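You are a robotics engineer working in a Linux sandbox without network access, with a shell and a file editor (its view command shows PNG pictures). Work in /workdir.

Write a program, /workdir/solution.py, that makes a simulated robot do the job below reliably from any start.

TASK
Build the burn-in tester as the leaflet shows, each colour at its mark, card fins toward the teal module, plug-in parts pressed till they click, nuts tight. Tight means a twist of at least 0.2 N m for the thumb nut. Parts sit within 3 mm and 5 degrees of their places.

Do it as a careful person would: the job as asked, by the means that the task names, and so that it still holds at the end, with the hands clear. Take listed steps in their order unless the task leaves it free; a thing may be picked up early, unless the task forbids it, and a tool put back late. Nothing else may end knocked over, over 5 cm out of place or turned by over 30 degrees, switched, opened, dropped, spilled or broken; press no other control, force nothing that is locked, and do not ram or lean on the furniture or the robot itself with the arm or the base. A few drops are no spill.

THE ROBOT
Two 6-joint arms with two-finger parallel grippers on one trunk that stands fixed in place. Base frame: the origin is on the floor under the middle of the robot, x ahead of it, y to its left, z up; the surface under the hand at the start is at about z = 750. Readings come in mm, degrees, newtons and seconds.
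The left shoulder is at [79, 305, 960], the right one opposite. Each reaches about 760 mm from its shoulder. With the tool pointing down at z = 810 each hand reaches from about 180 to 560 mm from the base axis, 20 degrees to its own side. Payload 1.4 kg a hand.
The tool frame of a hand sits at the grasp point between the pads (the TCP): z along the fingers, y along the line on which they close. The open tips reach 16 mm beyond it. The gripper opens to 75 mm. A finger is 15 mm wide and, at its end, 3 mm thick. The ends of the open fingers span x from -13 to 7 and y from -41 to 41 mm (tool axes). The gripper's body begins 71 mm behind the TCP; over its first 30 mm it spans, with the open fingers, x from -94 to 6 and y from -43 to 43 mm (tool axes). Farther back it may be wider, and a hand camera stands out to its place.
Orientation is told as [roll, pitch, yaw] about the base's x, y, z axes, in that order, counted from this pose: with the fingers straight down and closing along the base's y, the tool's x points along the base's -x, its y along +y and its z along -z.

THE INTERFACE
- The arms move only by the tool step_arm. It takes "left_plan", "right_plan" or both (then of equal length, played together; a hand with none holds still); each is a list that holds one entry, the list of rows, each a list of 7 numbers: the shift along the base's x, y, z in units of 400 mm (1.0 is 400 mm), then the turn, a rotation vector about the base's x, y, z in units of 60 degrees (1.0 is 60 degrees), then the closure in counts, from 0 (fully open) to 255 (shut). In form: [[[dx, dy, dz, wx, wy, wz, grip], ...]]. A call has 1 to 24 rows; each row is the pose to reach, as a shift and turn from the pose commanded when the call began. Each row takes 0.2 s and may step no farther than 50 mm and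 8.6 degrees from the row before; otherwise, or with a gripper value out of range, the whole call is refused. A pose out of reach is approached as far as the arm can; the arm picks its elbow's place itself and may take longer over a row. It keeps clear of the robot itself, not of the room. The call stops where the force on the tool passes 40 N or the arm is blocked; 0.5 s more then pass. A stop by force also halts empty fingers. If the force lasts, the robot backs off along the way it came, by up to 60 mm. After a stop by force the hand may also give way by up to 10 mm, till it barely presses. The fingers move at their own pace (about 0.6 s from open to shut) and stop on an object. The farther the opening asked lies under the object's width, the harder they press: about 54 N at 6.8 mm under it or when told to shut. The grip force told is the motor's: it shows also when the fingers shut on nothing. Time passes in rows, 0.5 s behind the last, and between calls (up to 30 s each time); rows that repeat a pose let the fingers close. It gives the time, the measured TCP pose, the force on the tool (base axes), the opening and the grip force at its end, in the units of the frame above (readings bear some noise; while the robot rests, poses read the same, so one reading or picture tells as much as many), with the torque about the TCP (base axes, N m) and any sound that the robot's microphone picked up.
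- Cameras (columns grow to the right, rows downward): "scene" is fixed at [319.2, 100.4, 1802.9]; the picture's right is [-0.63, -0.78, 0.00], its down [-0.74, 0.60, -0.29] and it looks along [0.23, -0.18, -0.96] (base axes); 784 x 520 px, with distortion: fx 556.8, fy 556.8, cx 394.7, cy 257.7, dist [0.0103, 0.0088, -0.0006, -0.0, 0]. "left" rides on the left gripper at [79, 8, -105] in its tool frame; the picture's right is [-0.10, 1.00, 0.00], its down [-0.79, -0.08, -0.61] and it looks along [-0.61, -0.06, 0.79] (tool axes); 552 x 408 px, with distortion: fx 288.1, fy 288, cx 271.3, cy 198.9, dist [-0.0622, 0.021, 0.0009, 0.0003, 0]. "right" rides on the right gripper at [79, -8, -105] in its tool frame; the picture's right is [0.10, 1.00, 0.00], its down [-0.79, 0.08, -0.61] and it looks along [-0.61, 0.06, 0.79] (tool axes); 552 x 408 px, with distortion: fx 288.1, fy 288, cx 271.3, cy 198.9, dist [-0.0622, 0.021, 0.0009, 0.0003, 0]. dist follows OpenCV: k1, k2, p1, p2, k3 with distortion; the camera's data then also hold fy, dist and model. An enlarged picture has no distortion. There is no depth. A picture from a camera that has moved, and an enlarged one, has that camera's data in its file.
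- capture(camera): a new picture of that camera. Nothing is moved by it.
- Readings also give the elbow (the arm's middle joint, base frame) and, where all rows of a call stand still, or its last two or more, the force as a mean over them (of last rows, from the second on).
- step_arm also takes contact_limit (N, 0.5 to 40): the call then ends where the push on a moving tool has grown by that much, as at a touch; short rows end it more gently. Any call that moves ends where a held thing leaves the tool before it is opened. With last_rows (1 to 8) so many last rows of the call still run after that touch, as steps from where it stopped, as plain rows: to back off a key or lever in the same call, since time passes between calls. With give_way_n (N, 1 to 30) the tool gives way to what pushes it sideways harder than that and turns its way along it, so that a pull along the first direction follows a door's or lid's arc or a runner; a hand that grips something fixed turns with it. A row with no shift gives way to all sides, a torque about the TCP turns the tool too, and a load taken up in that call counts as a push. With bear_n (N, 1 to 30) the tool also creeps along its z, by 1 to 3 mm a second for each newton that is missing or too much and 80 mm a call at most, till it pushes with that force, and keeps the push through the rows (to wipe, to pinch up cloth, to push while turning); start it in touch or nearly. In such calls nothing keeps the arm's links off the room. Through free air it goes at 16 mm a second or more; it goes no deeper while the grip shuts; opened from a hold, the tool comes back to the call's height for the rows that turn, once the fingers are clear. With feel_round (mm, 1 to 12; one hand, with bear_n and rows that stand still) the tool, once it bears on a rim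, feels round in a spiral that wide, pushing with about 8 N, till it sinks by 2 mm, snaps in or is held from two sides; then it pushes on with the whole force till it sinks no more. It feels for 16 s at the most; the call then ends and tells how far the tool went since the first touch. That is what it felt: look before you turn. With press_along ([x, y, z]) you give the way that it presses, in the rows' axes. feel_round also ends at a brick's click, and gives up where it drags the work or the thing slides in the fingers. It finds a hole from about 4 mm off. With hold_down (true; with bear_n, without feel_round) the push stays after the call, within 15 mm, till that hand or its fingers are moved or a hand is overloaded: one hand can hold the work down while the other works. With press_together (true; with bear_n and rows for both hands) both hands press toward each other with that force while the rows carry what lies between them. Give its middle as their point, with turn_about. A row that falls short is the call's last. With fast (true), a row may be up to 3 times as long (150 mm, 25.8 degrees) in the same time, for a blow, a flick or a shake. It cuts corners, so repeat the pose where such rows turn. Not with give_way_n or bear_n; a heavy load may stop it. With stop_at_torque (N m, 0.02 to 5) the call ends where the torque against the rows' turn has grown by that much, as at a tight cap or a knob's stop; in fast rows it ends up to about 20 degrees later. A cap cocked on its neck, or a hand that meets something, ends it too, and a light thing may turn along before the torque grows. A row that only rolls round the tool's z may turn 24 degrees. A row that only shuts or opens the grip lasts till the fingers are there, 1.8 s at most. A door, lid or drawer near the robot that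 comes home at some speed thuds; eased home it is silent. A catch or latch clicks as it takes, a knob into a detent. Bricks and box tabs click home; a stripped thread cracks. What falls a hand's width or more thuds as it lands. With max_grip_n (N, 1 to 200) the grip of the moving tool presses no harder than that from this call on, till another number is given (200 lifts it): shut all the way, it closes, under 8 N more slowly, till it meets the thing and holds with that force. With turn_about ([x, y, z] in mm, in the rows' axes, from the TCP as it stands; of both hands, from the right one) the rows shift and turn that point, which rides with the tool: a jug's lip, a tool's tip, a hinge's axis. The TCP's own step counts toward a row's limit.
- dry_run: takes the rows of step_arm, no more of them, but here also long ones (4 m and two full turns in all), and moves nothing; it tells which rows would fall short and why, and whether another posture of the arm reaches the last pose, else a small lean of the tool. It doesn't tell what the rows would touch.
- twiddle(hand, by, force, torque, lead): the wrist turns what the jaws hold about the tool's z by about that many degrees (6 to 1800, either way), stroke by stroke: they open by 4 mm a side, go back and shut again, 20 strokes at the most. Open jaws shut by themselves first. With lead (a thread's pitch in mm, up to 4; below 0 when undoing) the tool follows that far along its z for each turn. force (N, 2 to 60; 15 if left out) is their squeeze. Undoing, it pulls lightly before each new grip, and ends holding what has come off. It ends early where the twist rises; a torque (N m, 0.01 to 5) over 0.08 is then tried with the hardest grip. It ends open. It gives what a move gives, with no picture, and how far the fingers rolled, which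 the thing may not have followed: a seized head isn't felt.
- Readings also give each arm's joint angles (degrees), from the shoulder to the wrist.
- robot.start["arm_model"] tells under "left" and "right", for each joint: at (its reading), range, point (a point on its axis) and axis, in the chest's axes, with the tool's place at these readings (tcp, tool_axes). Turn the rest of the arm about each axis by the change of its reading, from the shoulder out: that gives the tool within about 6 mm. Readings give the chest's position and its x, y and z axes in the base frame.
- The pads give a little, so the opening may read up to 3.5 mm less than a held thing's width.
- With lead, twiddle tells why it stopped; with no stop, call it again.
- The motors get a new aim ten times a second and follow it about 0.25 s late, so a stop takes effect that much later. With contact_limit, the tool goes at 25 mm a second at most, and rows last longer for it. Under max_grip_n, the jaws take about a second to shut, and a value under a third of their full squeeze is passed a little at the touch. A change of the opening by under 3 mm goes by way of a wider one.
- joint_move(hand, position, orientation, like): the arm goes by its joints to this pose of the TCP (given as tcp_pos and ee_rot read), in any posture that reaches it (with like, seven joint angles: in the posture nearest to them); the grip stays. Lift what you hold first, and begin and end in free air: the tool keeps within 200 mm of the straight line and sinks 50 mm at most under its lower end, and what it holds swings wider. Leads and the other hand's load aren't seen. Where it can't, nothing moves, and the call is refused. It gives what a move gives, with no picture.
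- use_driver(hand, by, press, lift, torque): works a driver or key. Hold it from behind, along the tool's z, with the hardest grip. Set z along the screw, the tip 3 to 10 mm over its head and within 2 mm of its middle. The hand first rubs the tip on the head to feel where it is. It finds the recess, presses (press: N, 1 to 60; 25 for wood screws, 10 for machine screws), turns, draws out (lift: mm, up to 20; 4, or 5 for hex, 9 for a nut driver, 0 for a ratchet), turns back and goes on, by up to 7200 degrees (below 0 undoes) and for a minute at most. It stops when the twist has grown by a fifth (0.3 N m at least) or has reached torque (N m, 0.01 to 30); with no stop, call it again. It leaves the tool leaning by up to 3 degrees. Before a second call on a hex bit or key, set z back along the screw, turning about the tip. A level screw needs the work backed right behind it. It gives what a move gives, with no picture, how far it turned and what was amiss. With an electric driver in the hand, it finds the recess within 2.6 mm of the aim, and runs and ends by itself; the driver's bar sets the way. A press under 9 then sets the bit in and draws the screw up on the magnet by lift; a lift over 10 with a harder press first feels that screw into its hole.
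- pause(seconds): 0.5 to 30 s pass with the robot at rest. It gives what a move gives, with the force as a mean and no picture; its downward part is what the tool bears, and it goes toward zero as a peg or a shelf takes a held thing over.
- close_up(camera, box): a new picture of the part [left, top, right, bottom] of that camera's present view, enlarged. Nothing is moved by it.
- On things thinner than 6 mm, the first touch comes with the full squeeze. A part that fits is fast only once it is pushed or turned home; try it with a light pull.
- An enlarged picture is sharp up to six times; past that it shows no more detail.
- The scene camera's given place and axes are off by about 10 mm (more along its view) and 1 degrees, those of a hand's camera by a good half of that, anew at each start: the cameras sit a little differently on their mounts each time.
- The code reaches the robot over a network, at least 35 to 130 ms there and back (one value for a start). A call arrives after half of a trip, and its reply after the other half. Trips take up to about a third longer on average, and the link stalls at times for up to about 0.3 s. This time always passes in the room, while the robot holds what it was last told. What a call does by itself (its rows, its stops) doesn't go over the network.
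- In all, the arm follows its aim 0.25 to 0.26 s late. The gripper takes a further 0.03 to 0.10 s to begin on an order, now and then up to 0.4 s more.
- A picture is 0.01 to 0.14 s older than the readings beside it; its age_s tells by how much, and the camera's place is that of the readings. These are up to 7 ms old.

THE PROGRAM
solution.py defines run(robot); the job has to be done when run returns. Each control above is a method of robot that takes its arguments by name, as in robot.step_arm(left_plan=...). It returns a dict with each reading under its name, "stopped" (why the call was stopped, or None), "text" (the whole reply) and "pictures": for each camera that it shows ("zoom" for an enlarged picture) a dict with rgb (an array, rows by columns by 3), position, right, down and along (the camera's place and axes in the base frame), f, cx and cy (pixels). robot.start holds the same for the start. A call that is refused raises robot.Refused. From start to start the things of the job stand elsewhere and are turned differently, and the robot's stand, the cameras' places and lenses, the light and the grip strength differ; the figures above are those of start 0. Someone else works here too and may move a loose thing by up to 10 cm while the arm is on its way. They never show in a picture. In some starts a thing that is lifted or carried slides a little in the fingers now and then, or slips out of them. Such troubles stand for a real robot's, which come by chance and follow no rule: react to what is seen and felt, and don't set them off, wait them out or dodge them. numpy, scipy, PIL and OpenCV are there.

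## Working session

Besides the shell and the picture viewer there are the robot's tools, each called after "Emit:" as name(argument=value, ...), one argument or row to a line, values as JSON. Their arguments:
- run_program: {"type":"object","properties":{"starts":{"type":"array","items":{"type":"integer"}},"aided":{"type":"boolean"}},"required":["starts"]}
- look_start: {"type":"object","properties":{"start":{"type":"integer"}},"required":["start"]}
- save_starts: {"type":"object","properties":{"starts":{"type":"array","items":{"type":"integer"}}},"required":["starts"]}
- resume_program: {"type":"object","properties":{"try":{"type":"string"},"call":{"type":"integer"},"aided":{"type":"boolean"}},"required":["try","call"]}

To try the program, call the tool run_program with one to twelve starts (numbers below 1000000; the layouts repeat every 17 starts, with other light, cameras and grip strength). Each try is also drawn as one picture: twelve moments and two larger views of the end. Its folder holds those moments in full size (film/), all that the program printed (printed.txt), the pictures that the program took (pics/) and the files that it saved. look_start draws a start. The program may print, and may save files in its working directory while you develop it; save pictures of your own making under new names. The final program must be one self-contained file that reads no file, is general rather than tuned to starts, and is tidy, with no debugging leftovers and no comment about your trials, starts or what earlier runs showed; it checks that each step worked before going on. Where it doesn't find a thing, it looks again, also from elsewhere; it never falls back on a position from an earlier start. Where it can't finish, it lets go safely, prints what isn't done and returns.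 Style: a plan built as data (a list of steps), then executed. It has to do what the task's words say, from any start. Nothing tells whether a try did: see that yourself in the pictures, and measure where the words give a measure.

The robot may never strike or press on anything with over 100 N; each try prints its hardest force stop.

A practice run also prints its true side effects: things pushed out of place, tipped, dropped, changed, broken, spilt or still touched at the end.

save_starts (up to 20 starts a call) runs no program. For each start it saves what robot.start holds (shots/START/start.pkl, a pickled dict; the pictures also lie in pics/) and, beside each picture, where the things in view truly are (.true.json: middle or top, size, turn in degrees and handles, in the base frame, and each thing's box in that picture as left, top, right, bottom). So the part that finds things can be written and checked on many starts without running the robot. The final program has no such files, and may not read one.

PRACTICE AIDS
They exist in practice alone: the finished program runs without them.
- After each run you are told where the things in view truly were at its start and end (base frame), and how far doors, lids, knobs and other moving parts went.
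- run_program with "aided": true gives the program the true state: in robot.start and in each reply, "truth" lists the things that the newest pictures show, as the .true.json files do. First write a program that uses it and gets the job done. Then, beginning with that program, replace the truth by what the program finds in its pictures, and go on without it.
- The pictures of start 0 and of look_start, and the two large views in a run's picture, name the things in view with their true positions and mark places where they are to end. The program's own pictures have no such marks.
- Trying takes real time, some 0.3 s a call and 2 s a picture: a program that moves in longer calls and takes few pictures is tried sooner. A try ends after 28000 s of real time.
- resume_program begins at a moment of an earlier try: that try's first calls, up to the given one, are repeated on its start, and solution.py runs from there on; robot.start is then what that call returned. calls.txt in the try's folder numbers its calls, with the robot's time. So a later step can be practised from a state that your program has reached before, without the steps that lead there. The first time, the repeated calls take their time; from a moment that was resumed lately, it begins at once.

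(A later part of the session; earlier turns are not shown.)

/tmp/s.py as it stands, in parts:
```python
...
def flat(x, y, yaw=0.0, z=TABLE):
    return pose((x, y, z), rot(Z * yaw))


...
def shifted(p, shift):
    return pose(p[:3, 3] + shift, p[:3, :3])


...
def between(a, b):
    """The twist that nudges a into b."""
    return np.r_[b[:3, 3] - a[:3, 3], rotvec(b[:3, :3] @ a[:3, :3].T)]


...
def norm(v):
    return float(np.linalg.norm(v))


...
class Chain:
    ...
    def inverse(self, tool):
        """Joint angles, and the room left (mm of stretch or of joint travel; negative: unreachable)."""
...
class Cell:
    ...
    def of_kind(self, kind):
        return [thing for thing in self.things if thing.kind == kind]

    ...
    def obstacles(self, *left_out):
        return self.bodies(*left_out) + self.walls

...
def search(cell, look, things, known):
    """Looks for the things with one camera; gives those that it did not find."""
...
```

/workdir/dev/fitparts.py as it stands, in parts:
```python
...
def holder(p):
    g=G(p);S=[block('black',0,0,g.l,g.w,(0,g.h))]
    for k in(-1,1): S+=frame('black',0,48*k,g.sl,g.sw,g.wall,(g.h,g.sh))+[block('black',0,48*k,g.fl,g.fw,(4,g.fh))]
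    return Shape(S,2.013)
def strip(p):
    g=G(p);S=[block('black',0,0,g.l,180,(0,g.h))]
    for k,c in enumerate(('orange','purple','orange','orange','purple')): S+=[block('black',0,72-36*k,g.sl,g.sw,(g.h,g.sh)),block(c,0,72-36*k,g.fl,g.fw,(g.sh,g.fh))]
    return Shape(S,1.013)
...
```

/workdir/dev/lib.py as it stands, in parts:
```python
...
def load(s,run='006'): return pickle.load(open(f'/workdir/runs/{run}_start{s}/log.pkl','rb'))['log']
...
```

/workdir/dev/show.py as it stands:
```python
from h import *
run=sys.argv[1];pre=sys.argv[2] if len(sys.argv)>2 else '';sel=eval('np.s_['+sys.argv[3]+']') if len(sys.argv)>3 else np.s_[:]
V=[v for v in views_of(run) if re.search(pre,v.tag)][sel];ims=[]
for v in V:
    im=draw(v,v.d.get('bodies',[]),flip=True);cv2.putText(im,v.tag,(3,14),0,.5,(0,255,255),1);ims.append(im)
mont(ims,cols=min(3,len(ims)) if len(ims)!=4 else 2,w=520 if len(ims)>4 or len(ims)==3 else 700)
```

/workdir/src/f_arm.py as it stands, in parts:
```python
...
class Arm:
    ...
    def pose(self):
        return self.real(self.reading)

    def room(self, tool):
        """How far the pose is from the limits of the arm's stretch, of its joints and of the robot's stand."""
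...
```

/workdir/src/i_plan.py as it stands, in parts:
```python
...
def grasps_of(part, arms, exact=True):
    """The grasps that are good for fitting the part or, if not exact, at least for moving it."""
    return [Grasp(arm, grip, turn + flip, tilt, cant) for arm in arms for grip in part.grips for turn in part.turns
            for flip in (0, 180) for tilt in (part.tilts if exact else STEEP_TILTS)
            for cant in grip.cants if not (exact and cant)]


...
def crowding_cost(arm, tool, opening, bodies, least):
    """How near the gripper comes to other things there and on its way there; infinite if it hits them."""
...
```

```bash
cd /workdir; cat runs/029_start18/log.txt | grep -n "" | sed -n '/STEP 8/,$p' | cut -c1-200 | head -70; grep -c loose runs/029*/log.txt
```

```text
150: 546 #### STEP 8 fit fan 2 of 2
151: 546 CHECKPOINT 8 229
152: 546 ==  fan left 60 24 8.39
153: 552   resync [2.8 1.5 5.9 0.7 0.5 -0.4]
154: 552   resync [0.0 0.0 0.0 0.0 0.0 0.0]
155: 556 inspect fan left 1.00 98 [1.0 -1.0 -0.6 0.3 0.2 0.3]
156: 559  at [-1.7 -3.7 -0.2 -0.1 0.1 -0.4] [-3.0 0.6 -0.3]
157: 564  gripped [0.9 0.3 1.2 0.0 -0.4 0.2] 59.10
158: 566  lifted 59.10
159: 571 TROUBLE fit fan 2 of 2 the left arm was stopped on its way
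160: 574   resync [-1.0 -0.1 1.2 -0.5 0.0 -0.1]
161: 581   resync [3.6 2.2 -2.1 0.1 0.0 -0.2]
162: 588   locate chassis 0.45 0.66 0.92 722 [396.5 -25.8 -1.9 -0.3 -0.2 0.5]
163: 594   locate card rack 0.82 0.80 0.89 198 [425.9 198.3 3.0 0.8 -0.6 -4.9]
164: 598   locate fan tray 0.99 0.92 0.17 1 [565.5 222.1 -0.2 -0.2 -0.0 3.9]
165: 600   locate fan tray 0.81 0.96 0.50 3 [565.4 221.9 0.8 -0.4 -0.0 3.8]
166: 605   locate fuse strip 0.84 0.91 0.96 452 [370.5 -257.5 -0.5 0.2 -0.1 -14.2]
167: 608   locate bar rest 0.88 0.90 0.94 288 [627.1 -341.1 -1.9 0.1 -0.4 -10.5]
168: 611   locate fan 0.56 0.64 0.60 109 [526.7 -42.3 -0.0 1.8 -1.0 -82.2]
169: 613   locate nut 0.97 0.97 1.00 79 [712.9 -159.9 -0.4 0.0 -0.1 -0.4]
170: 614   locate nut 0.94 0.97 0.99 78 [687.8 -86.9 -0.2 -0.1 -0.2 -0.0]
171: 615 ==  fan left 60 24 8.39
172: 619 inspect fan left 0.98 101 [2.9 -1.1 -0.1 0.2 0.1 0.1]
173: 623  at [2.7 -1.1 2.0 -0.2 -0.3 0.0] [9.6 -2.9 -0.6]
174: 627  gripped [0.1 -0.1 -0.4 0.1 0.2 -0.1] 59.10
175: 629  lifted 58.90
176: 634  in hand 0.83 116 [3.0 -0.5 6.0 0.4 0.4 -0.2]
177: 634   loose 0.83 116 [2.9 -0.5 6.3 0.4 0.5 -0.2]
178: 635 left chassis 0.80 426 [-1.1 -2.9 0.6 -0.1 0.1 0.0] 5.00
179: 641  in hand 0.67 60 [6.2 1.1 2.3 0.2 1.1 -0.4]
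180: 642   loose 0.64 58 [6.9 1.4 2.0 -0.3 2.1 -0.7]
181: 642 left chassis 0.76 209 [-2.0 -1.5 1.3 0.1 0.7 -0.1] 15.80
182: 653  settled [0.0 0.0 0.0] [0.4 -1.4 20.6 -0.0 -0.2 0.2]
183: 655  in [1.1 0.9 16.3 -0.3 -0.2 -0.2] [1.7 -1.5 4.4]
184: 659  in hand 0.64 56 [-1.3 -0.5 -1.0 0.8 -0.7 0.1]
185: 659   loose 0.92 89 [3.0 -0.5 6.1 0.5 0.5 -0.1]
186: 660 left chassis 0.85 211 [-0.7 -0.9 -0.1 -0.0 -0.1 0.0] 2.79
187: 672  settled [0.0 0.0 0.0] [-0.7 -1.2 18.5 -0.1 0.2 0.1]
188: 675  in [-0.3 0.7 10.7 0.3 -0.0 0.0] [2.6 -1.5 1.8]
189: 678  down [1.7 2.1 6.0 0.1 -0.2 -0.0] [2.2 -2.6 1.6] 0
190: 681  press [-0.2 3.3 -2.6 0.2 0.4 -0.2] [-8.0 6.6 4.8] 1
191: 684  hops 1
192: 690 left chassis 0.74 322 [-0.9 -1.3 1.8 -0.1 0.4 -0.1] 8.56
193: 690  SEATED fan 0.81 [0.0 0.0 -0.3 -0.4 -0.1 -0.3]
194: 690  RESULT [{'name': 'fan cartridge', 'centre': [481.0, -54.0, 793.0], 'yaw': -89.0, 'tilt': 0, 'foot_top_z': [763.0, 823.0]}] [471.0 -62.4 793.6]
195: 690 #### STEP 9 fit fan 1 of 2
196: 690 CHECKPOINT 9 297
197: 690 ==  fan right 15 21 19.50
198: 702 inspect fan right 0.27 30 [4.1 -12.8 2.6 0.1 -0.7 0.8]
199: 705 inspect fan right 0.69 37 [-21.6 11.4 -0.5 -0.0 -0.0 -0.6]
200: 705 TROUBLE fit fan 1 of 2 the fan has moved
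201: 719   locate chassis 0.46 0.67 0.91 713 [396.5 -25.8 -2.0 -0.3 -0.2 0.5]
202: 725   locate card rack 0.82 0.80 0.89 198 [425.8 198.3 3.1 0.9 -0.4 -4.9]
203: 728   locate fan tray 1.00 0.94 0.50 3 [562.6 221.4 1.4 -0.0 -0.4 2.7]
204: 730   locate fan tray 0.89 0.93 0.50 3 [562.5 221.3 2.5 0.0 -0.4 2.7]
205: 734   locate fuse strip 0.84 0.92 0.96 452 [370.5 -257.5 -0.5 0.2 -0.1 -14.2]
206: 736   locate bar rest 0.88 0.90 0.95 291 [627.1 -341.1 -2.0 0.1 -0.4 -10.5]
207: 740   locate fan 0.56 0.61 0.62 112 [526.7 -42.3 0.0 1.8 -1.1 -82.2]
208: 742   locate nut 0.97 0.97 0.96 76 [712.9 -159.9 -0.6 0.0 -0.1 -0.3]
209: 744   locate nut 0.95 0.98 0.95 75 [687.7 -86.9 -0.2 -0.0 -0.1 -0.0]
210: 744 ==  fan right 15 21 19.50
211: 750 inspect fan right 0.31 22 [5.2 -12.7 0.3 0.2 -0.2 0.0]
212: 753 inspect fan right 0.80 41 [-38.5 -19.1 -1.4 0.0 0.2 -0.8]
213: 753 TROUBLE fit fan 1 of 2 the fan has moved
214: 766   locate chassis 0.45 0.67 0.91 716 [396.5 -25.8 -2.0 -0.3 -0.2 0.5]
215: 771   locate card rack 0.82 0.80 0.88 197 [425.9 198.3 3.0 0.8 -0.6 -4.9]
216: 774   locate fan tray 1.00 0.98 0.50 3 [562.6 221.4 1.7 -0.0 -0.4 2.7]
217: 777   locate fuse strip 0.85 0.92 0.94 446 [370.5 -257.5 -0.5 0.2 -0.2 -14.2]
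218: 780   locate bar rest 0.88 0.90 0.94 289 [627.1 -341.1 -2.0 0.1 -0.4 -10.5]
219: 782   locate fan 0.57 0.61 0.62 113 [526.6 -42.2 -0.1 1.9 -0.9 -82.2]
runs/029_start18/log.txt:7
runs/029_start19/log.txt:15
runs/029_start20/log.txt:1
runs/029_start21/log.txt:14
runs/029_start22/log.txt:8
runs/029_start23/log.txt:13
```

```bash
cd /workdir; sed -n '236,244p' runs/029_start18/trace.txt | cut -c1-420; ls runs/029_start18 runs/029_start18/film; cd dev; python show.py 029_start18 'locate fan$|inspect fan' 0:6
```

```text
236 step_arm {'left_plan': '2 rows to [3.4, 0.1, -10.1, 0.1, -0.0, 0.1, 6.8]'} -> t349.0 [562.3, 279.9, 830.5] [-0.9, -25.9, 5.7] F[3.7, -0.7, -0.9] T[-0.01, 0.1, 0.07] g72.5/0.0 
237 step_arm {'left_plan': '3 rows to [8.2, -3.1, -18.1, -0.4, 0.1, -0.8, 6.8]'} -> t350.3 [569.2, 274.4, 812.2] [-1.2, -25.7, 5.1] F[-3.0, 0.6, -0.3] T[0.04, -0.01, -0.03] g72.5/0.0 
238 step_arm {'left_plan': '2 rows to [-0.5, 5.9, 3.8, 0.3, -0.1, 0.7, 6.8]'} -> t351.3 [568.7, 279.0, 815.0] [-1.0, -25.7, 5.3] F[-2.8, 0.5, 0.2] T[-0.06, 0.02, 0.03] g72.5/0.0 
239 step_arm {'left_plan': '1 rows to [1.9, -1.9, -3.0, -0.1, -0.1, 0.3, 6.8]'} -> t352.1 [571.7, 278.1, 813.6] [-1.1, -26.2, 5.6] F[-3.2, 0.0, 0.1] T[0.03, 0.02, -0.03] g72.5/0.0 
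240 step_arm {'left_plan': '1 rows to [0.0, 0.0, 0.0, 0.0, 0.0, 0.0, 255.0]', 'max_grip_n': 200} -> t353.7 [571.7, 278.5, 813.7] [-1.1, -26.2, 5.7] F[-1.0, 1.1, 1.0] T[0.0, 0.05, -0.03] g59.1/51.2 
241 step_arm {'left_plan': '5 rows to [-0.4, 0.4, 34.1, -0.0, -0.4, 0.2, 255.0]'} -> t355.3 [570.2, 278.5, 838.3] [-1.0, -25.3, 5.7] F[-0.4, -0.7, -1.5] T[0.01, -0.03, 0.01] g59.1/50.6 
242 step_arm {'left_plan': '16 rows to [-131.2, -331.5, 90.9, -4.7, -3.9, -2.8, 255.0]'} -> t359.7 [440.9, -52.2, 933.2] [-6.7, -29.4, 5.4] F[-0.6, 0.6, -0.6] T[-0.01, -0.03, 0.03] g0.0/35.0 heard: thud | stopped in row 16 (left hand): the held thing left the tool; the commanded pose is now the measured one
243 step_arm {'left_plan': '3 rows to [0.2, 1.0, -0.3, 0.1, -0.0, 0.1, 255.0]'} -> t361.0 [441.2, -51.9, 933.4] [-6.7, -29.4, 5.5] F[1.2, -1.8, 0.8] T[-0.01, 0.02, -0.02] g0.0/35.7 
244 step_arm {'left_plan': '1 rows to [0.0, 0.0, 0.0, 0.0, 0.0, 0.0, 221.0]'} -> t362.0 [441.2, -51.9, 933.3] [-6.7, -29.4, 5.5] F[0.8, -1.0, 1.5] T[0.02, 0.0, 0.01] g9.9/0.0 
runs/029_start18:
calls.txt
ck_0.pkl
ck_1.pkl
ck_2.pkl
ck_3.pkl
ck_4.pkl
ck_5.pkl
ck_6.pkl
ck_7.pkl
ck_8.pkl
ck_9.pkl
ck_fail.pkl
film
film.png
kept
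log.txt
pics
printed.txt
solution.py
trace.txt

runs/029_start18/film:
00_0s.png
01_28s.png
02_55s.png
03_72s.png
04_112s.png
05_143s.png
06_202s.png
07_251s.png
08_350s.png
09_413s.png
10_488s.png
11_514s.png
```

View /workdir/pics/m.png

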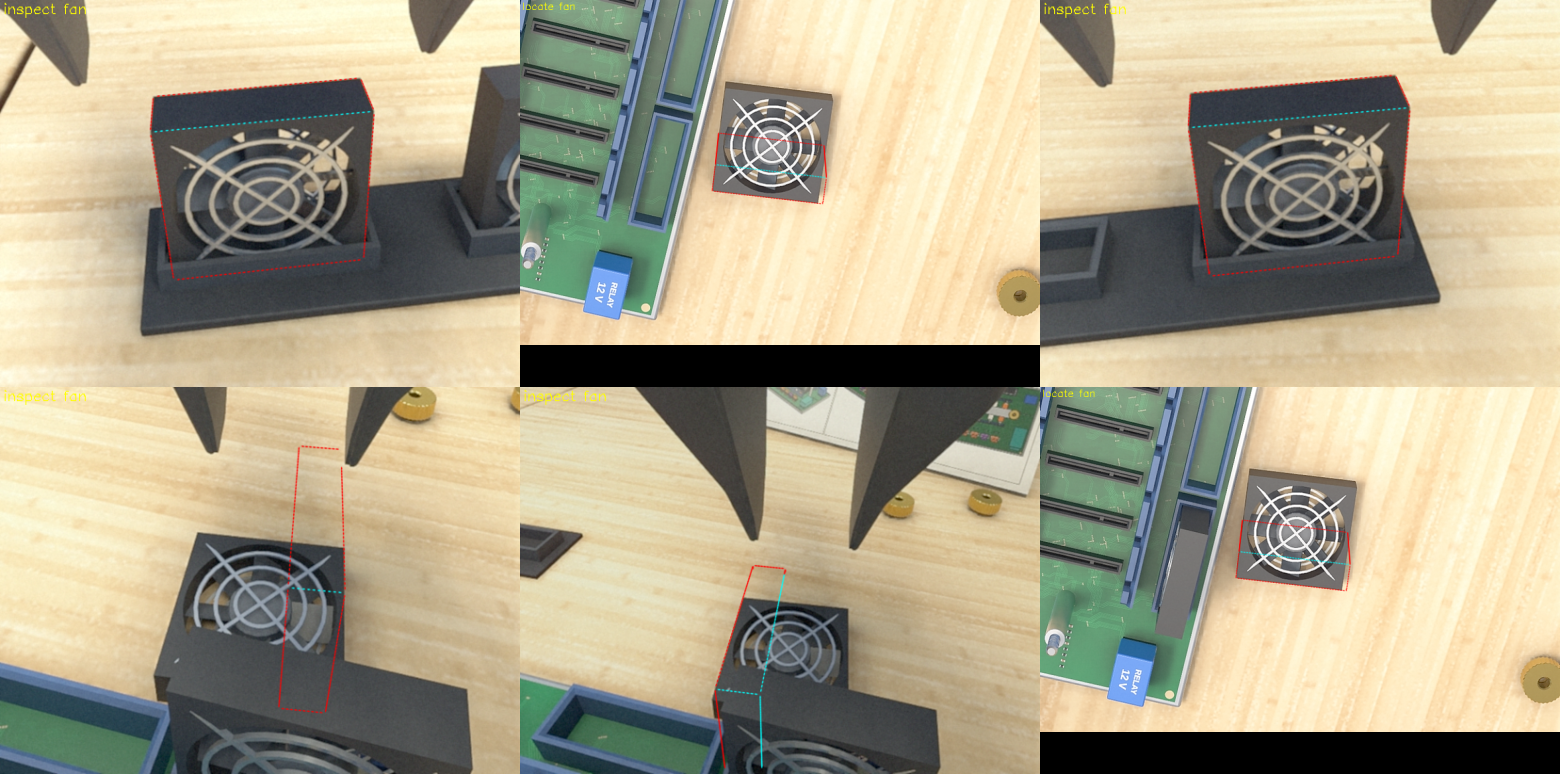

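```bash
cd /workdir; cat > dev/slides.py <<'E'
import sys,re,glob
import numpy as np
for f in sorted(sum([glob.glob(f'/workdir/runs/{a}*/log.txt') for a in sys.argv[1:]],[])):
    cur='';n=0;out=[]
    for l in open(f):
        if ' == ' in l: cur=l[8:40].strip();n+=1
        m=re.search(r'(in hand|loose) ([\d.]+) \d+ \[(.*)\]',l)
        if m:
            v=np.array(m[3].split(),float)
            if float(m[2])>.8 and (np.linalg.norm(v[:3])>2.5 or np.linalg.norm(v[3:])>2.5) and (not out or out[-1][0]!=cur): out.append((cur,m[1],m[2],m[3]))
    print(f.split('/')[3],n,'picks');[print('    ',*o) for o in out]
E
python dev/slides.py 021 027 028 029; grep -n "in hand\|loose\|==" runs/029_start19/log.txt | cut -c1-110 | head -70
```

```text
021_start0 28 picks
     teal module right 30 24 6.00 in hand 1.00 1.0 0.0 -3.5 0.0 -0.7 0.2
     grey module right 30 24 6.00 in hand 1.00 0.7 -0.2 -2.5 0.2 0.0 -0.3
     relay right 28 12 0.00 in hand 1.00 -2.6 -0.2 1.4 0.3 -0.9 -0.3
     purple fuse right 5.10 6 3.00 loose 1.00 0.9 -0.0 -2.3 -0.0 2.9 -0.1
021_start11 1 picks
     teal module right 30 12 0.00 in hand 0.87 1.9 -0.3 -1.0 0.5 -2.8 0.3
021_start3 1 picks
     teal module right 30 12 0.00 in hand 0.87 1.3 -0.1 -2.6 0.5 1.5 0.2
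027_start0 13 picks
     grey module right 30 24 6.00 in hand 0.93 -2.3 -0.4 3.0 0.4 0.8 0.5
     relay right 28 12 0.00 in hand 1.00 -2.3 -0.2 1.4 0.2 -0.9 -0.1
027_start11 10 picks
     grey module right 30 24 18.68 in hand 0.91 -3.5 -0.1 2.1 -0.1 1.4 -0.6
     relay right 28 12 0.00 in hand 1.00 -2.5 0.2 0.3 -0.1 -0.9 0.1
     relay right 28 21 5.35 in hand 0.99 -1.1 0.0 -3.1 -0.0 0.8 -0.1
027_start3 8 picks
     grey module right 30 24 6.00 in hand 0.97 -2.5 0.1 2.6 -0.1 1.3 0.2
     relay left 28 12 0.00 in hand 0.99 -2.1 -0.1 1.4 0.0 -0.7 0.2
028_start0 0 picks
028_start17 0 picks
028_start34 0 picks
029_start18 9 picks
     relay right 28 21 10.83 in hand 0.97 1.3 -0.1 -3.9 -0.3 -0.5 -0.2
     fan left 60 24 8.39 in hand 0.83 3.0 -0.5 6.0 0.4 0.4 -0.2
029_start19 24 picks
     relay right 28 24 12.54 in hand 1.00 0.7 -0.0 -3.2 -0.1 0.8 -0.0
     white card left 11.70 18 3.00 loose 0.81 1.5 1.0 -5.6 -0.5 -0.3 0.2
     orange fuse right 5.10 12 0.00 loose 0.83 3.3 0.1 -6.1 0.5 -0.0 0.2
     orange fuse right 5.10 18 3.00 in hand 0.90 0.4 0.1 -2.6 0.8 -0.1 0.3
029_start20 6 picks
     grey module right 30 24 6.00 in hand 0.96 1.7 -0.1 3.0 -0.1 -1.3 0.1
029_start21 22 picks
     teal module right 30 24 6.00 in hand 0.94 -0.1 -0.1 -2.6 -0.3 0.1 0.1
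     relay right 28 12 0.00 in hand 1.00 1.6 -0.4 -3.4 0.3 -1.4 -0.3
     relay right 28 24 15.07 in hand 0.96 -0.1 -0.2 -2.8 0.2 0.4 -0.3
     white card left 11.70 12 0.00 in hand 0.82 1.7 1.7 -4.8 -0.9 -1.1 0.2
     orange fuse right 5.10 12 0.00 loose 0.84 1.7 0.1 -2.6 0.1 2.7 0.2
     orange fuse right 5.10 18 3.00 loose 0.82 1.1 -0.1 -2.8 0.2 0.9 -0.0
     purple fuse right 5.10 12 0.00 loose 0.85 0.6 -0.2 -3.7 0.3 0.9 0.0
029_start22 21 picks
     relay right 28 12 0.00 in hand 0.94 1.7 -0.2 -4.7 0.1 -0.8 0.1
     red card left 11.70 12 12.19 loose 0.81 -26.9 0.4 -14.4 0.3 -23.5 1.6
     purple fuse right 5.10 12 0.14 loose 0.85 0.3 0.4 -0.7 -0.8 4.0 0.1
     purple fuse right 18.80 18 34.3 in hand 0.98 1.4 -0.2 -2.5 0.1 -0.0 -0.1
029_start23 22 picks
     relay right 28 12 0.83 in hand 1.00 -2.6 0.1 0.8 -0.1 -1.0 -0.0
     white card left 11.70 18 3.07 in hand 0.95 1.7 1.2 -5.7 -0.7 -0.9 0.1
     purple fuse right 5.10 12 0.00 loose 0.83 1.7 -0.2 -4.3 0.3 0.4 -0.0
     purple fuse right 18.80 18 34.3 in hand 0.90 1.0 -0.2 -3.1 -0.1 -0.7 0.1
57: 256 ==  teal module right 30 21 6.06
62: 276  in hand 1.00 62 [0.4 0.1 -1.7 -0.0 0.8 0.1]
64: 282  in hand 0.88 43 [0.4 -0.1 -1.7 0.4 0.5 0.2]
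77: 305 ==  grey module right 30 24 6.00
82: 325  in hand 0.87 67 [-0.2 0.0 -0.9 0.1 0.5 0.1]
84: 331  in hand 0.65 40 [0.1 -0.0 -1.4 -0.1 0.4 0.1]
85: 332   loose 0.65 41 [0.1 -0.1 -1.5 0.1 0.4 0.2]
97: 356 ==  relay right 28 12 0.00
110: 402 ==  relay right 28 12 0.00
115: 425  in hand 1.00 85 [-0.4 0.1 -0.5 -0.3 -0.6 0.2]
117: 431  in hand 0.76 47 [2.0 0.0 -4.1 -0.1 0.4 0.5]
118: 432   loose 0.71 51 [0.8 0.2 -1.2 -0.6 2.2 0.3]
130: 456 ==  relay right 28 24 12.54
135: 475  in hand 1.00 83 [0.7 -0.0 -3.2 -0.1 0.8 -0.0]
137: 483  in hand 0.98 57 [0.7 0.1 -3.0 -0.5 1.3 0.2]
149: 504 ==  fan left 60 35 12.09
154: 531  in hand 1.00 136 [-2.0 0.1 1.3 -0.1 0.0 0.0]
156: 538  in hand 0.77 94 [-1.8 0.2 0.9 -0.2 0.1 -0.0]
157: 539   loose 0.77 94 [-1.9 0.1 1.1 -0.2 0.2 -0.0]
171: 581 == stage fan left 66 0 [350.0 320.0 0.0 0.0 0.0 -45.0]
177: 613 ==  fan left 60 18 7.07
182: 629  in hand 0.99 133 [-0.4 -0.2 0.8 0.3 0.1 0.3]
184: 636  in hand 0.95 84 [-0.1 -0.2 0.4 0.3 0.3 0.2]
197: 660 ==  orange card left 11.70 21 16.74
202: 682  in hand 0.99 86 [-0.3 0.9 0.4 -0.8 0.1 0.4]
204: 690  in hand 0.86 69 [0.6 0.7 -0.6 -0.5 0.2 0.8]
217: 718 ==  white card left 11.70 18 3.00
222: 741  in hand 0.77 69 [0.1 0.8 -0.7 -0.7 0.6 0.3]
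223: 741   loose 0.77 69 [-5.5 0.2 -9.3 0.5 -8.3 0.3]
225: 751  in hand 0.82 65 [-0.4 0.7 -0.4 -0.7 0.2 0.5]
226: 752   loose 0.81 64 [1.5 1.0 -5.6 -0.5 -0.3 0.2]
239: 786 ==  green card left 11.70 12 0.00
244: 809  in hand 0.78 61 [0.0 0.3 -0.1 -0.4 0.2 0.4]
245: 810   loose 0.78 61 [0.1 0.2 -0.1 -0.4 0.3 0.4]
247: 823  in hand 0.92 73 [-0.5 0.3 0.4 -0.5 0.1 0.4]
260: 869 ==  yellow card left 11.70 12 0.00
265: 883  in hand 0.77 65 [0.3 0.6 -0.6 -0.5 0.2 0.1]
266: 883   loose 0.75 63 [0.6 0.7 -0.9 -0.5 0.3 0.1]
268: 890  in hand 0.78 64 [-0.4 0.8 -0.1 -0.9 -0.2 0.6]
269: 891   loose 0.78 64 [-0.4 0.8 -0.0 -0.9 -0.3 0.6]
282: 927 ==  red card left 11.70 12 12.19
287: 944  in hand 0.97 90 [-0.5 -0.4 0.4 0.4 0.2 -0.6]
289: 951  in hand 0.85 71 [-0.8 -0.7 0.5 0.6 0.2 0.0]
290: 952   loose 0.85 71 [-0.9 -0.7 0.6 0.6 0.2 0.0]
303: 981 ==  orange fuse right 5.10 12 0.00
308:1005  in hand 1.00 41 [-0.0 -0.0 -1.6 -0.2 0.1 -0.1]
310:1012  in hand 0.74 29 [0.4 -0.1 -2.3 0.1 -0.1 -0.0]
311:1012   loose 0.73 30 [1.0 -0.1 -3.3 0.0 -1.2 -0.1]
318:1044  in hand 0.75 30 [0.7 0.1 -2.7 0.7 -0.2 0.3]
319:1045   loose 0.78 32 [1.8 0.0 -4.4 0.6 0.1 0.2]
331:1070 ==  purple fuse right 5.10 12 0.00
336:1088  in hand 0.92 36 [-0.4 -0.1 -0.8 -0.0 -0.0 -0.1]
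338:1094  in hand 0.85 34 [-0.3 0.1 -0.7 0.7 -0.1 0.3]
350:1130 ==  orange fuse right 5.10 12 0.00
355:1148  in hand 0.98 42 [0.2 0.1 -1.2 0.0 0.1 0.0]
357:1154  in hand 0.74 25 [0.2 0.3 -1.1 0.6 0.0 0.4]
358:1155   loose 0.83 29 [3.3 0.1 -6.1 0.5 -0.0 0.2]
370:1194 ==  orange fuse right 5.10 18 3.00
375:1209  in hand 1.00 38 [-0.7 0.1 -0.8 -0.3 -0.1 0.0]
377:1217  in hand 0.90 35 [0.4 0.1 -2.6 0.8 -0.1 0.3]
389:1253 ==  purple fuse right 5.10 12 0.00
394:1273  in hand 1.00 31 [-0.7 -0.1 -0.5 -0.1 0.0 -0.1]
396:1281  in hand 0.88 36 [-0.3 -0.0 -0.9 1.0 0.0 0.3]
408:1320 == stage bar right 0 -21 [560.0 -130.0 0.0 0.0 0.0 180.0]
414:1353 ==  bar right 22 0 19.32
419:1374  in hand 0.94 155 [-1.3 -0.1 -0.3 0.0 -0.8 0.2]
421:1378  in hand 0.96 145 [-1.4 -0.0 -0.1 -0.0 -0.9 0.1]
433:1404 == stage nut right 40 0 [350.0 -310.0 0.0 0.0 0.0 75.0]
439:1434 ==  nut right 24.50 0 6.00
444:1453  in hand 0.65 45 [-0.2 0.1 -0.3 -0.0 0.4 0.0]
```

```bash
cd /workdir; rm -rf src_bak3; cp -r src src_bak3; cat dev/ed.py; cd dev; cat > /tmp/t.py <<'E'
from h import *
c=pickle.load(open('/workdir/runs/029_start20/ck_fail.pkl','rb'))
A=list(c.arms.values());print(A[0].chain.range)
p=[p for p in c.of_kind('fan') if p.holder is not c.chassis][0];print(between(flat(0,0),p.pose),p.holder and p.holder.name,c.walls[0][1][:3,3])
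G=grasps_of(p,A,False);st=Station(p.pose);B=c.obstacles(p)
for g in G:
    t=p.pose@g.pose;r=[g.arm.room(x) for x in(t,shifted(t,Z*25),t@pose(-Z*55))]
    if r[0]>-10: print(g.arm.side,g.width,g.cost,g.tilt,np.round(r),g.arm.chain.inverse(t)[0].round(),crowding_cost(g.arm,t,g.opening,B,.3))
E
PYTHONPATH=. python /tmp/t.py
```

```text
def sub(f,a,b,n=1):
    f='/workdir/src/'+[x for x in __import__('os').listdir('/workdir/src') if x.startswith(f+'_')][0]
    s=open(f).read();assert s.count(a)==n,(f,a,s.count(a));open(f,'w').write(s.replace(a,b))Traceback (most recent call last):
  File "/tmp/t.py", line 1, in <module>
    from h import *
  File "/workdir/dev/h.py", line 1, in <module>
    from lib import *
  File "/workdir/dev/lib.py", line 2, in <module>
    for _f in sorted(glob.glob('/workdir/src/*.py')): exec(compile(open(_f).read(),_f,'exec'))
                                                      ~~~~^^^^^^^^^^^^^^^^^^^^^^^^^^^^^^^^^^^^
  File "/workdir/src/a_geom.py", line 10, in <module>
    import cv2
ModuleNotFoundError: No module named 'cv2'
```

```bash
cd /workdir; cat src/b_track.py
```

```text
# ---------------------------------------------------------------- shapes and edge fitting

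COLOURS = {
    'wood': (222, 190, 145), 'pcb': (35, 120, 70), 'black': (42, 42, 46), 'navy': (45, 72, 120),
    'steel': (170, 175, 182), 'post': (105, 130, 115), 'gold': (225, 215, 150), 'brass': (195, 168, 65),
    'teal': (45, 155, 145), 'grey': (125, 125, 135), 'blue': (45, 75, 190), 'purple': (135, 60, 175),
    'red': (210, 55, 65), 'yellow': (225, 195, 45), 'green': (55, 175, 85), 'white': (225, 228, 228),
    'orange': (228, 125, 50), 'finger': (50, 50, 52), 'card': (45, 45, 40), 'hole': (30, 28, 25)}
SWELLING = 0.2  # by how much a thing's outline may differ from its model all round
PAINTS = list(COLOURS)
PALETTE = np.array(list(COLOURS.values()), np.float32)


def box(paint, x, y, z):
    return paint, -1, (x[0], y[0], z[0]), (x[1], y[1], z[1])


def block(paint, x, y, length, width, z):
    return box(paint, (x - length / 2, x + length / 2), (y - width / 2, y + width / 2), z)


def rod(paint, axis, middle, radius, span):
    lo, hi = np.array(middle, float) - radius, np.array(middle, float) + radius
    lo[axis], hi[axis] = span
    return paint, axis, lo, hi


def frame(paint, x, y, length, width, wall, z):
    """Four walls round a pocket; length and width are the outer ones."""
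    return ([block(paint, x + s * (length - wall) / 2, y, wall, width, z) for s in (-1, 1)]
            + [block(paint, x, y + s * (width - wall) / 2, length - 2 * wall, wall, z) for s in (-1, 1)])


class Shape:
    """A rigid thing made of boxes and rods along its axes, with points spread over their edges."""

    def __init__(self, solids, spacing=2.0):
        self.solids = solids
        self.paint = np.array([PAINTS.index(s[0]) for s in solids])
        self.axis = np.array([s[1] for s in solids])
        self.lo = np.array([s[2] for s in solids], np.float32)
        self.hi = np.array([s[3] for s in solids], np.float32)
        self.low, self.high = self.lo.min(0), self.hi.max(0)
        self.middle = (self.low + self.high) / 2.0
        self.radius = np.median(self.hi - self.lo, axis=1) / 2 * (self.axis >= 0)
        self.corners = np.array([[(self.low, self.high)[i >> k & 1][k] for k in range(3)] for i in range(8)])
        self.spacing = spacing
        edges = [e for i in range(len(solids)) for e in self._edges(i)]
        self.points, self.ways, self.owner = self._stack(edges)

    @staticmethod
    def _stack(edges):
        return (np.concatenate([p for p, _, _ in edges]),
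                np.concatenate([np.broadcast_to(w, p.shape) for p, w, _ in edges]),
                np.concatenate([np.full(len(p), i) for p, _, i in edges]))

    def _line(self, i, k, point):
        length = self.hi[i, k] - self.lo[i, k]
        count = int(length / self.spacing + 0.3)
        points = np.tile(np.asarray(point, float), (count, 1))
        points[:, k] = self.lo[i, k] + length * (np.arange(count) + 1) / (count + 1)
        return points, np.eye(3)[k], i

    def _edges(self, i):
        lo, hi, k = self.lo[i], self.hi[i], self.axis[i]
        thin = hi - lo < 0.3
        if k < 0:
            for k in range(3):
                a, b = (k + 1) % 3, (k + 2) % 3
                for u in (hi[a], lo[a])[:2 - thin[a]]:
                    for v in (hi[b], lo[b])[:2 - thin[b]]:
                        yield self._line(i, k, u * np.eye(3)[a] + v * np.eye(3)[b])
            return
        a, b = np.eye(3)[(k + 1) % 3], np.eye(3)[(k + 2) % 3]
        radius = (hi - lo) @ a / 2
        count = max(8, int(2 * np.pi * radius / self.spacing))
        angle = np.arange(count)[:, None] * 2 * np.pi / count
        for end in (hi[k], lo[k])[:2 - thin[k]]:
            points = (lo + hi) / 2 + radius * (np.cos(angle) * a + np.sin(angle) * b)
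            points[:, k] = end
            yield points, np.cos(angle) * b - np.sin(angle) * a, i

    def outline(self, eye):
        """The fixed edge points together with the rods' silhouettes as seen from eye."""
        edges = []
        for i in np.nonzero(self.axis >= 0)[0]:
            k = self.axis[i]
            middle = (self.lo[i] + self.hi[i]) / 2
            side = np.cross(np.eye(3)[k], eye - middle)
            side *= (self.hi[i] - self.lo[i])[(k + 1) % 3] / 2 / max(norm(side), 1e-6)
            edges += [self._line(i, k, middle + side), self._line(i, k, middle - side)]
        if not edges:
            return self.points, self.ways, self.owner
        return tuple(np.concatenate(p) for p in zip((self.points, self.ways, self.owner), self._stack(edges)))

    def edges(self, view, place, others):
        return Edges(view, self, place, others)

    def cast(self, eye, rays):
        """Distance, solid and face (0 to 2: normal axis, 3: round) that each ray meets first."""
        eye, rays = eye.astype(np.float32), rays.astype(np.float32)
        slope = 1 / np.where(np.abs(rays) < 1e-7, np.float32(1e-7), rays)
        a, b = (self.low - eye) * slope, (self.high - eye) * slope
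        near = np.nonzero(np.minimum(a, b).max(1) <= np.maximum(a, b).min(1))[0]
        depth = np.full(len(rays), np.inf, np.float32)
        solid, face = np.zeros((2, len(rays)), int)
        if not len(near):
            return depth, solid, face
        rays, slope = rays[near], slope[near]
        a = (self.lo - eye).T[:, None, :] * slope.T[:, :, None]
        b = (self.hi - eye).T[:, None, :] * slope.T[:, :, None]
        enters, leave = np.minimum(a, b), np.maximum(a, b).min(0)
        enter = enters.max(0)
        for i in np.nonzero(self.axis >= 0)[0]:
            across = [(self.axis[i] + 1) % 3, (self.axis[i] + 2) % 3]
            radius = (self.hi[i] - self.lo[i])[across[0]] / 2
            off, way = (eye - (self.lo[i] + self.hi[i]) / 2)[across], rays[:, across]
            square = (way * way).sum(1) + 1e-9
            mid = -(way @ off) / square
            room = (radius ** 2 - ((off + way * mid[:, None]) ** 2).sum(1)) / square
            half = np.sqrt(np.maximum(room, 0))
            enter[:, i] = np.where(room > 0, np.maximum(enter[:, i], mid - half), np.inf)
            leave[:, i] = np.minimum(leave[:, i], mid + half)
        enter[(enter > leave) | (enter < 0)] = np.inf
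        first, rows = enter.argmin(1), np.arange(len(near))
        planes = enters[:, rows, first]
        depth[near], solid[near] = enter[rows, first], first
        face[near] = np.where(depth[near] > planes.max(0) + 1e-3, 3, planes.argmax(0))
        return depth, solid, face


def joined(bodies):
    """One shape made of placed shapes that stand square to each other."""
    return Shape([(paint, axis, *np.sort(apply(place, (lo, hi)), axis=0)) for shape, place in bodies
                  for paint, axis, lo, hi in shape.solids], bodies[0][0].spacing)


class View:
    """A picture without distortion and the pose of its camera (x right, y down, z along)."""

    def __init__(self, picture):
        image = np.asarray(picture['rgb'])
        self.f, self.centre = float(picture['f']), np.array([picture['cx'], picture['cy']], float)
        if picture.get('dist') is not None:
            cx, cy = self.centre
            seen = np.array([[self.f, 0, cx], [0, picture.get('fy', self.f), cy], [0, 0, 1]])
            ideal = np.array([[self.f, 0, cx], [0, self.f, cy], [0, 0, 1]])
            maps = cv2.initUndistortRectifyMap(seen, np.asarray(picture['dist'], float), None, ideal,
                                               image.shape[1::-1], cv2.CV_32FC1)
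            image = cv2.remap(image, *maps, cv2.INTER_CUBIC, borderMode=cv2.BORDER_REPLICATE)
        self.rgb = image
        self.size = np.array(image.shape[1::-1])
        self.smooth = cv2.GaussianBlur(image.astype(np.float32), (0, 0), 0.7)
        u, _, v = np.linalg.svd(np.array([picture['right'], picture['down'], picture['along']], float).T)
        self.pose = pose(picture['position'], u @ v)
        self.blind = np.zeros(image.shape[:2], np.uint8)

    def project(self, points):
        local = apply(inv(self.pose), points)
        return local[..., :2] / np.maximum(local[..., 2:], 1.0) * self.f + self.centre

    def rays(self, pixels):
        rays = np.c_[(np.reshape(pixels, (-1, 2)) - self.centre) / self.f, np.ones(np.size(pixels) // 2)]
        return rays / np.linalg.norm(rays, axis=1)[:, None] @ self.pose[:3, :3].T

    def on_plane(self, pixels, z):
        rays = self.rays(pixels)
        return self.pose[:3, 3] + rays * ((z - self.pose[2, 3]) / rays[:, 2])[:, None]

    def blank(self, pieces):
        """Marks what the convex pieces hide."""
        for piece in pieces:
            cv2.fillConvexPoly(self.blind, cv2.convexHull(np.rint(self.project(piece)).astype(np.int32)), 1)
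        self.blind = cv2.dilate(self.blind, np.ones((2 * int(2 + self.f / 300) + 1,) * 2, np.uint8))

    def sees(self, pixels, margin=3):
        inside = np.all((pixels > margin) & (pixels < self.size - 1 - margin), axis=-1)
        u, v = np.moveaxis(np.clip(pixels, 0, self.size - 1).astype(int), -1, 0)
        return inside & (self.blind[v, u] == 0)

    def sample(self, pixels):
        pixels = pixels.astype(np.float32)
        return cv2.remap(self.smooth, pixels[..., 0], pixels[..., 1], cv2.INTER_LINEAR,
                         borderMode=cv2.BORDER_REPLICATE)

    def colours(self, points, bodies):
        """The colour seen at each point; not a number where the point is hidden."""
        pixels = self.project(points)
        shown = self.trace(pixels, bodies)[0] > np.linalg.norm(points - self.pose[:3, 3], axis=1) - 2
        return np.where((shown & self.sees(pixels))[:, None], self.sample(pixels[None])[0], np.nan)

    def trace(self, pixels, bodies):
        """Distance, body (-1: the table), solid and shade (paint * 4 + face) behind each pixel."""
        rays = self.rays(pixels)
        depth = np.full(len(rays), 1e5)
        body, solid, shade = np.full(len(rays), -1), np.zeros(len(rays), int), np.full(len(rays), 2)
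        for k, (shape, place) in enumerate(bodies):
            back = inv(place)
            d, s, f = shape.cast(apply(back, self.pose[:3, 3]), rays @ back[:3, :3].T)
            hit = d < depth
            depth[hit], body[hit], solid[hit], shade[hit] = d[hit], k, s[hit], (shape.paint[s] * 4 + f)[hit]
        return depth, body, solid, shade


class Edges:
    """The edges of a placed shape that one view shows, with the colour step expected across each."""

    def __init__(self, view, shape, place, others=(), limit=900):
        self.view = view
        points, ways, owner = shape.outline(apply(inv(place), view.pose[:3, 3]))
        keep = np.nonzero(view.sees(view.project(apply(place, points)), 6))[0]
        if len(keep) > 3 * limit:
            keep = np.sort(np.random.default_rng(0).choice(keep, 3 * limit, replace=False))
        self.index, self.points, self.ways, owner = keep, points[keep], ways[keep], owner[keep]
        self.count = 0
        if not len(keep):
            return
        pixels, normals = self.locate(place)
        distance = np.linalg.norm(apply(place, self.points) - view.pose[:3, 3], axis=1)
        sides = np.concatenate([pixels - 1.2 * normals, pixels + 1.2 * normals])
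        depth, body, solid, shade = (a.reshape(2, -1) for a in view.trace(sides, [(shape, place), *others]))
        slack = 0.6 + 5 * distance / view.f + np.sqrt(3 * shape.radius[owner] * distance / view.f)
        mine = (body == 0) & (solid == owner) & (np.abs(depth - distance) < slack)
        painted = shade[0] // 4 != shade[1] // 4
        good = mine.any(0) & (depth > distance - slack).all(0) & (shade[0] != shade[1])
        eaves = (body < 0) & (np.abs(self.points[:, 2] - 4.75) < 1) & (place[2, 3] < TABLE + 6) & (np.abs(self.ways[:, 2]) < 0.5)
        shade[eaves], lit = 3, ~eaves.any(0)  # under an overhang the table lies in shadow
        self.index, self.points, self.ways = keep[good], self.points[good], self.ways[good]
        self.shade, self.painted, self.count = shade[:, good], (painted & lit)[good], int(good.sum())
        self.step = (PALETTE[self.shade[1] // 4] - PALETTE[self.shade[0] // 4]) * lit[good, None]
        self.swelling = (((body[0] == 0) * 1.0 - (body[1] == 0)) * view.f / distance)[good]

    def locate(self, place):
        pixels = self.view.project(apply(place, self.points))
        along = self.view.project(apply(place, self.points + 0.1 * self.ways)) - pixels
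        along /= np.linalg.norm(along, axis=1)[:, None] + 1e-9
        return pixels, along[:, ::-1] * (1, -1)

    def learn_colours(self, place):
        """Replaces the nominal colour steps by those that the picture shows beside the edges."""
        pixels, normals = self.locate(place)
        seen = self.view.sample(np.array([pixels - 2 * normals, pixels + 2 * normals]))
        pair = self.shade.min(0) * 1000 + self.shade.max(0)
        sign = np.where(self.shade[0] < self.shade[1], 1, -1)[:, None]
        for key in np.unique(pair):
            rows = pair == key
            if rows.sum() >= 4:
                step = np.median(((seen[1] - seen[0]) * sign)[rows], axis=0) * sign[rows]
                self.step[rows] = 0.25 * self.step[rows] + 0.75 * step

    def response(self, place, reach):
        """How well the expected step shows at each whole-pixel offset along each edge's normal."""
        pixels, normals = self.locate(place)
        offsets = np.arange(-reach - 2, reach + 3)
        line = pixels[:, None] + offsets[:, None] * normals[:, None]
        aside = normals[:, None, ::-1] * (1.3, -1.3)
        profile = sum(self.view.sample(line + k * aside) for k in (-1, 0, 1)) / 3
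        change = profile[:, 2:] - profile[:, :-2]
        way = self.step / (np.linalg.norm(self.step, axis=1)[:, None] + 1e-3)
        forward = np.einsum('nsc,nc->ns', change, way)
        astray = np.linalg.norm(change - forward[..., None] * way[:, None], axis=2)
        vague = np.linalg.norm(self.step, axis=1)[:, None] < 8
        return pixels, normals, np.where(vague, np.linalg.norm(change, axis=2), forward - 0.3 * astray)

    def measure(self, place, reach):
        """Offset in pixels from each edge to its match, and the match's weight."""
        pixels, normals, score = self.response(place, reach)
        inner = score[:, 1:-1]
        peaks = (inner >= score[:, :-2]) & (inner >= score[:, 2:])
        offsets = np.arange(-reach, reach + 1)
        best = (np.sqrt(np.maximum(inner, 0)) * peaks * np.exp(-0.6 * (offsets / reach) ** 2)).argmax(1)
        rows = np.arange(self.count)
        a, b, c = score[rows, best], score[rows, best + 1], score[rows, best + 2]
        offset = offsets[best] + np.clip(0.5 * (a - c) / np.minimum(a - 2 * b + c, -1e-3), -0.6, 0.6)
        weight = np.clip((b - 4) / 25, 0, 1) * peaks[rows, best] * np.where(self.painted, 1, 0.4)
        return pixels, normals, offset, weight

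    def slopes(self, place, normals):
        """Pixels along the normals for each mm and degree of a nudge of the shape."""
        view = self.view
        world = apply(place, self.points)
        local = apply(inv(view.pose), world)
        push = np.c_[normals, -(normals * local[:, :2]).sum(1) / local[:, 2]] * (view.f / local[:, 2:])
        push = push @ view.pose[:3, :3].T
        return np.c_[push, np.radians(np.cross(world - place[:3, 3], push))]

    def best_shift(self, place, reach):
        """The shift in the picture, up to reach pixels, under which the edges match best."""
        _, normals, score = self.response(place, int(1.42 * reach) + 1)
        score = np.clip(score, 0, 45)[self.painted][::1 + self.count // 400]
        normals = normals[self.painted][::1 + self.count // 400]
        grid = np.mgrid[-reach:reach + 1, -reach:reach + 1].reshape(2, -1).T
        column = np.rint(normals @ grid.T).astype(int) + score.shape[1] // 2
        total = np.take_along_axis(score, column, 1).sum(0) * (1 - 0.12 * (grid ** 2).sum(1) / reach ** 2)
        return grid[total.argmax()]


class Fit:
    """A fitted pose, the share of the edges that matched, their number and the pose's information.

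    Its support is that share among the edges that fix the pose's least proven direction.
    """

    def __init__(self, place, share=0.0, count=0, information=None, support=0.0):
        self.pose, self.share, self.count, self.information, self.support = place, share, count, information, support
        self.merit = share * min(1, count / 40) * min(1, 0.6 + support)


def fit_shape(views, shape, guess, covariance, others=(), search=0, reaches=(6, 4, 3, 2), start=None):
    """Fits a shape to its edges in the views, held to the guess by its covariance."""
    prior = np.linalg.inv(covariance)
    place = guess if start is None else start
    swollen = np.diag([0] * 6 + [SWELLING ** -2.0])
    swollen[:6, :6] = prior
    if search:
        edges = shape.edges(views[0], place, others)
        if edges.count < 8 or edges.painted.sum() < 6:
            return Fit(guess)
        shift = edges.best_shift(place, int(search))
        normals = edges.locate(place)[1]
        slopes = edges.slopes(place, normals) * np.sqrt(20 / edges.count)
        wanted = normals @ shift * np.sqrt(20 / edges.count)
        place = nudged(place, np.linalg.solve(slopes.T @ slopes + prior, slopes.T @ wanted))
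    for turn, reach in enumerate(reaches):
        if turn in (0, len(reaches) - 2):
            found = [e for e in (shape.edges(v, place, others) for v in views) if e.count]
            if sum(e.count for e in found) < 8:
                return Fit(guess)
            for edges in found if turn else ():
                edges.learn_colours(place)
        matches = [e.measure(place, reach) for e in found]
        slopes = np.concatenate([np.c_[e.slopes(place, m[1]), e.swelling] for e, m in zip(found, matches)])
        offset, weight = (np.concatenate([m[k] for m in matches]) for k in (2, 3))
        gone, twist = np.r_[between(guess, place), 0], np.zeros(7)
        for scale in np.geomspace(reach, max(0.6, reach / 5), 5):
            trust = weight / (1 + ((offset - slopes @ twist) / scale) ** 2) ** 1.5
            information = slopes.T @ (slopes * trust[:, None]) / (1 + trust.sum() / 150)
            pull = slopes.T @ (offset * trust) / (1 + trust.sum() / 150)
            twist = np.linalg.solve(information + swollen, pull - swollen @ gone)
        place = nudged(place, twist[:6])
    information = information[:6, :6] - np.outer(information[6, :6], information[6, :6]) / (information + swollen)[6, 6]
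    painted = np.concatenate([e.painted & (np.linalg.norm(e.step, axis=1) > 20) for e in found])
    matched = (np.abs(offset - slopes @ twist) < 1.3) & (weight > 0.15) & painted
    proven, expected = (slopes[rows, :6].T @ slopes[rows, :6] + 3 * prior for rows in (matched, painted))
    support = np.linalg.eigvals(np.linalg.solve(expected, proven)).real.min()
    return Fit(place, matched.sum() / max(painted.sum(), 1), int(matched.sum()), information, support)


def search_shape(views, shape, guess, covariance, others=(), good=0.7, tries=12):
    """Fits a shape from starts scattered round the guess until one matches well."""
    rng, spread = np.random.default_rng(len(shape.points)), np.sqrt(np.diag(covariance))
    scale = views[0].f / norm(apply(guess, shape.middle) - views[0].pose[:3, 3])
    blur = scale * (spread[:3].max() + np.radians(spread[3:].max()) * norm(shape.high - shape.low) / 4)
    reaches = [r for r in (12, 9, 6, 4, 3, 2) if r < max(5, 2.5 * blur)]
    best = Fit(guess)
    for turn in range(tries):
        start = nudged(guess, rng.multivariate_normal(np.zeros(6), covariance) * (turn > 2))
        search = min(70, (2.5 if turn != 2 else 6) * blur + 2) if turn else 0
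        fit = fit_shape(views, shape, guess, 4 * covariance, others, search, reaches, start)
        best = max(best, fit, key=lambda f: f.merit)
        if best.share > good and best.support > 0.3 and (turn or blur < 3):
            break
    return fit_shape(views, shape, guess, 4 * covariance, others, 0, (3, 2, 2), best.pose) if best.count else best
```

View /workdir/runs/029_start20/film/11_0s.png

```text
The path /workdir/runs/029_start20/film/11_0s.png does not exist. Please provide a valid path.
```

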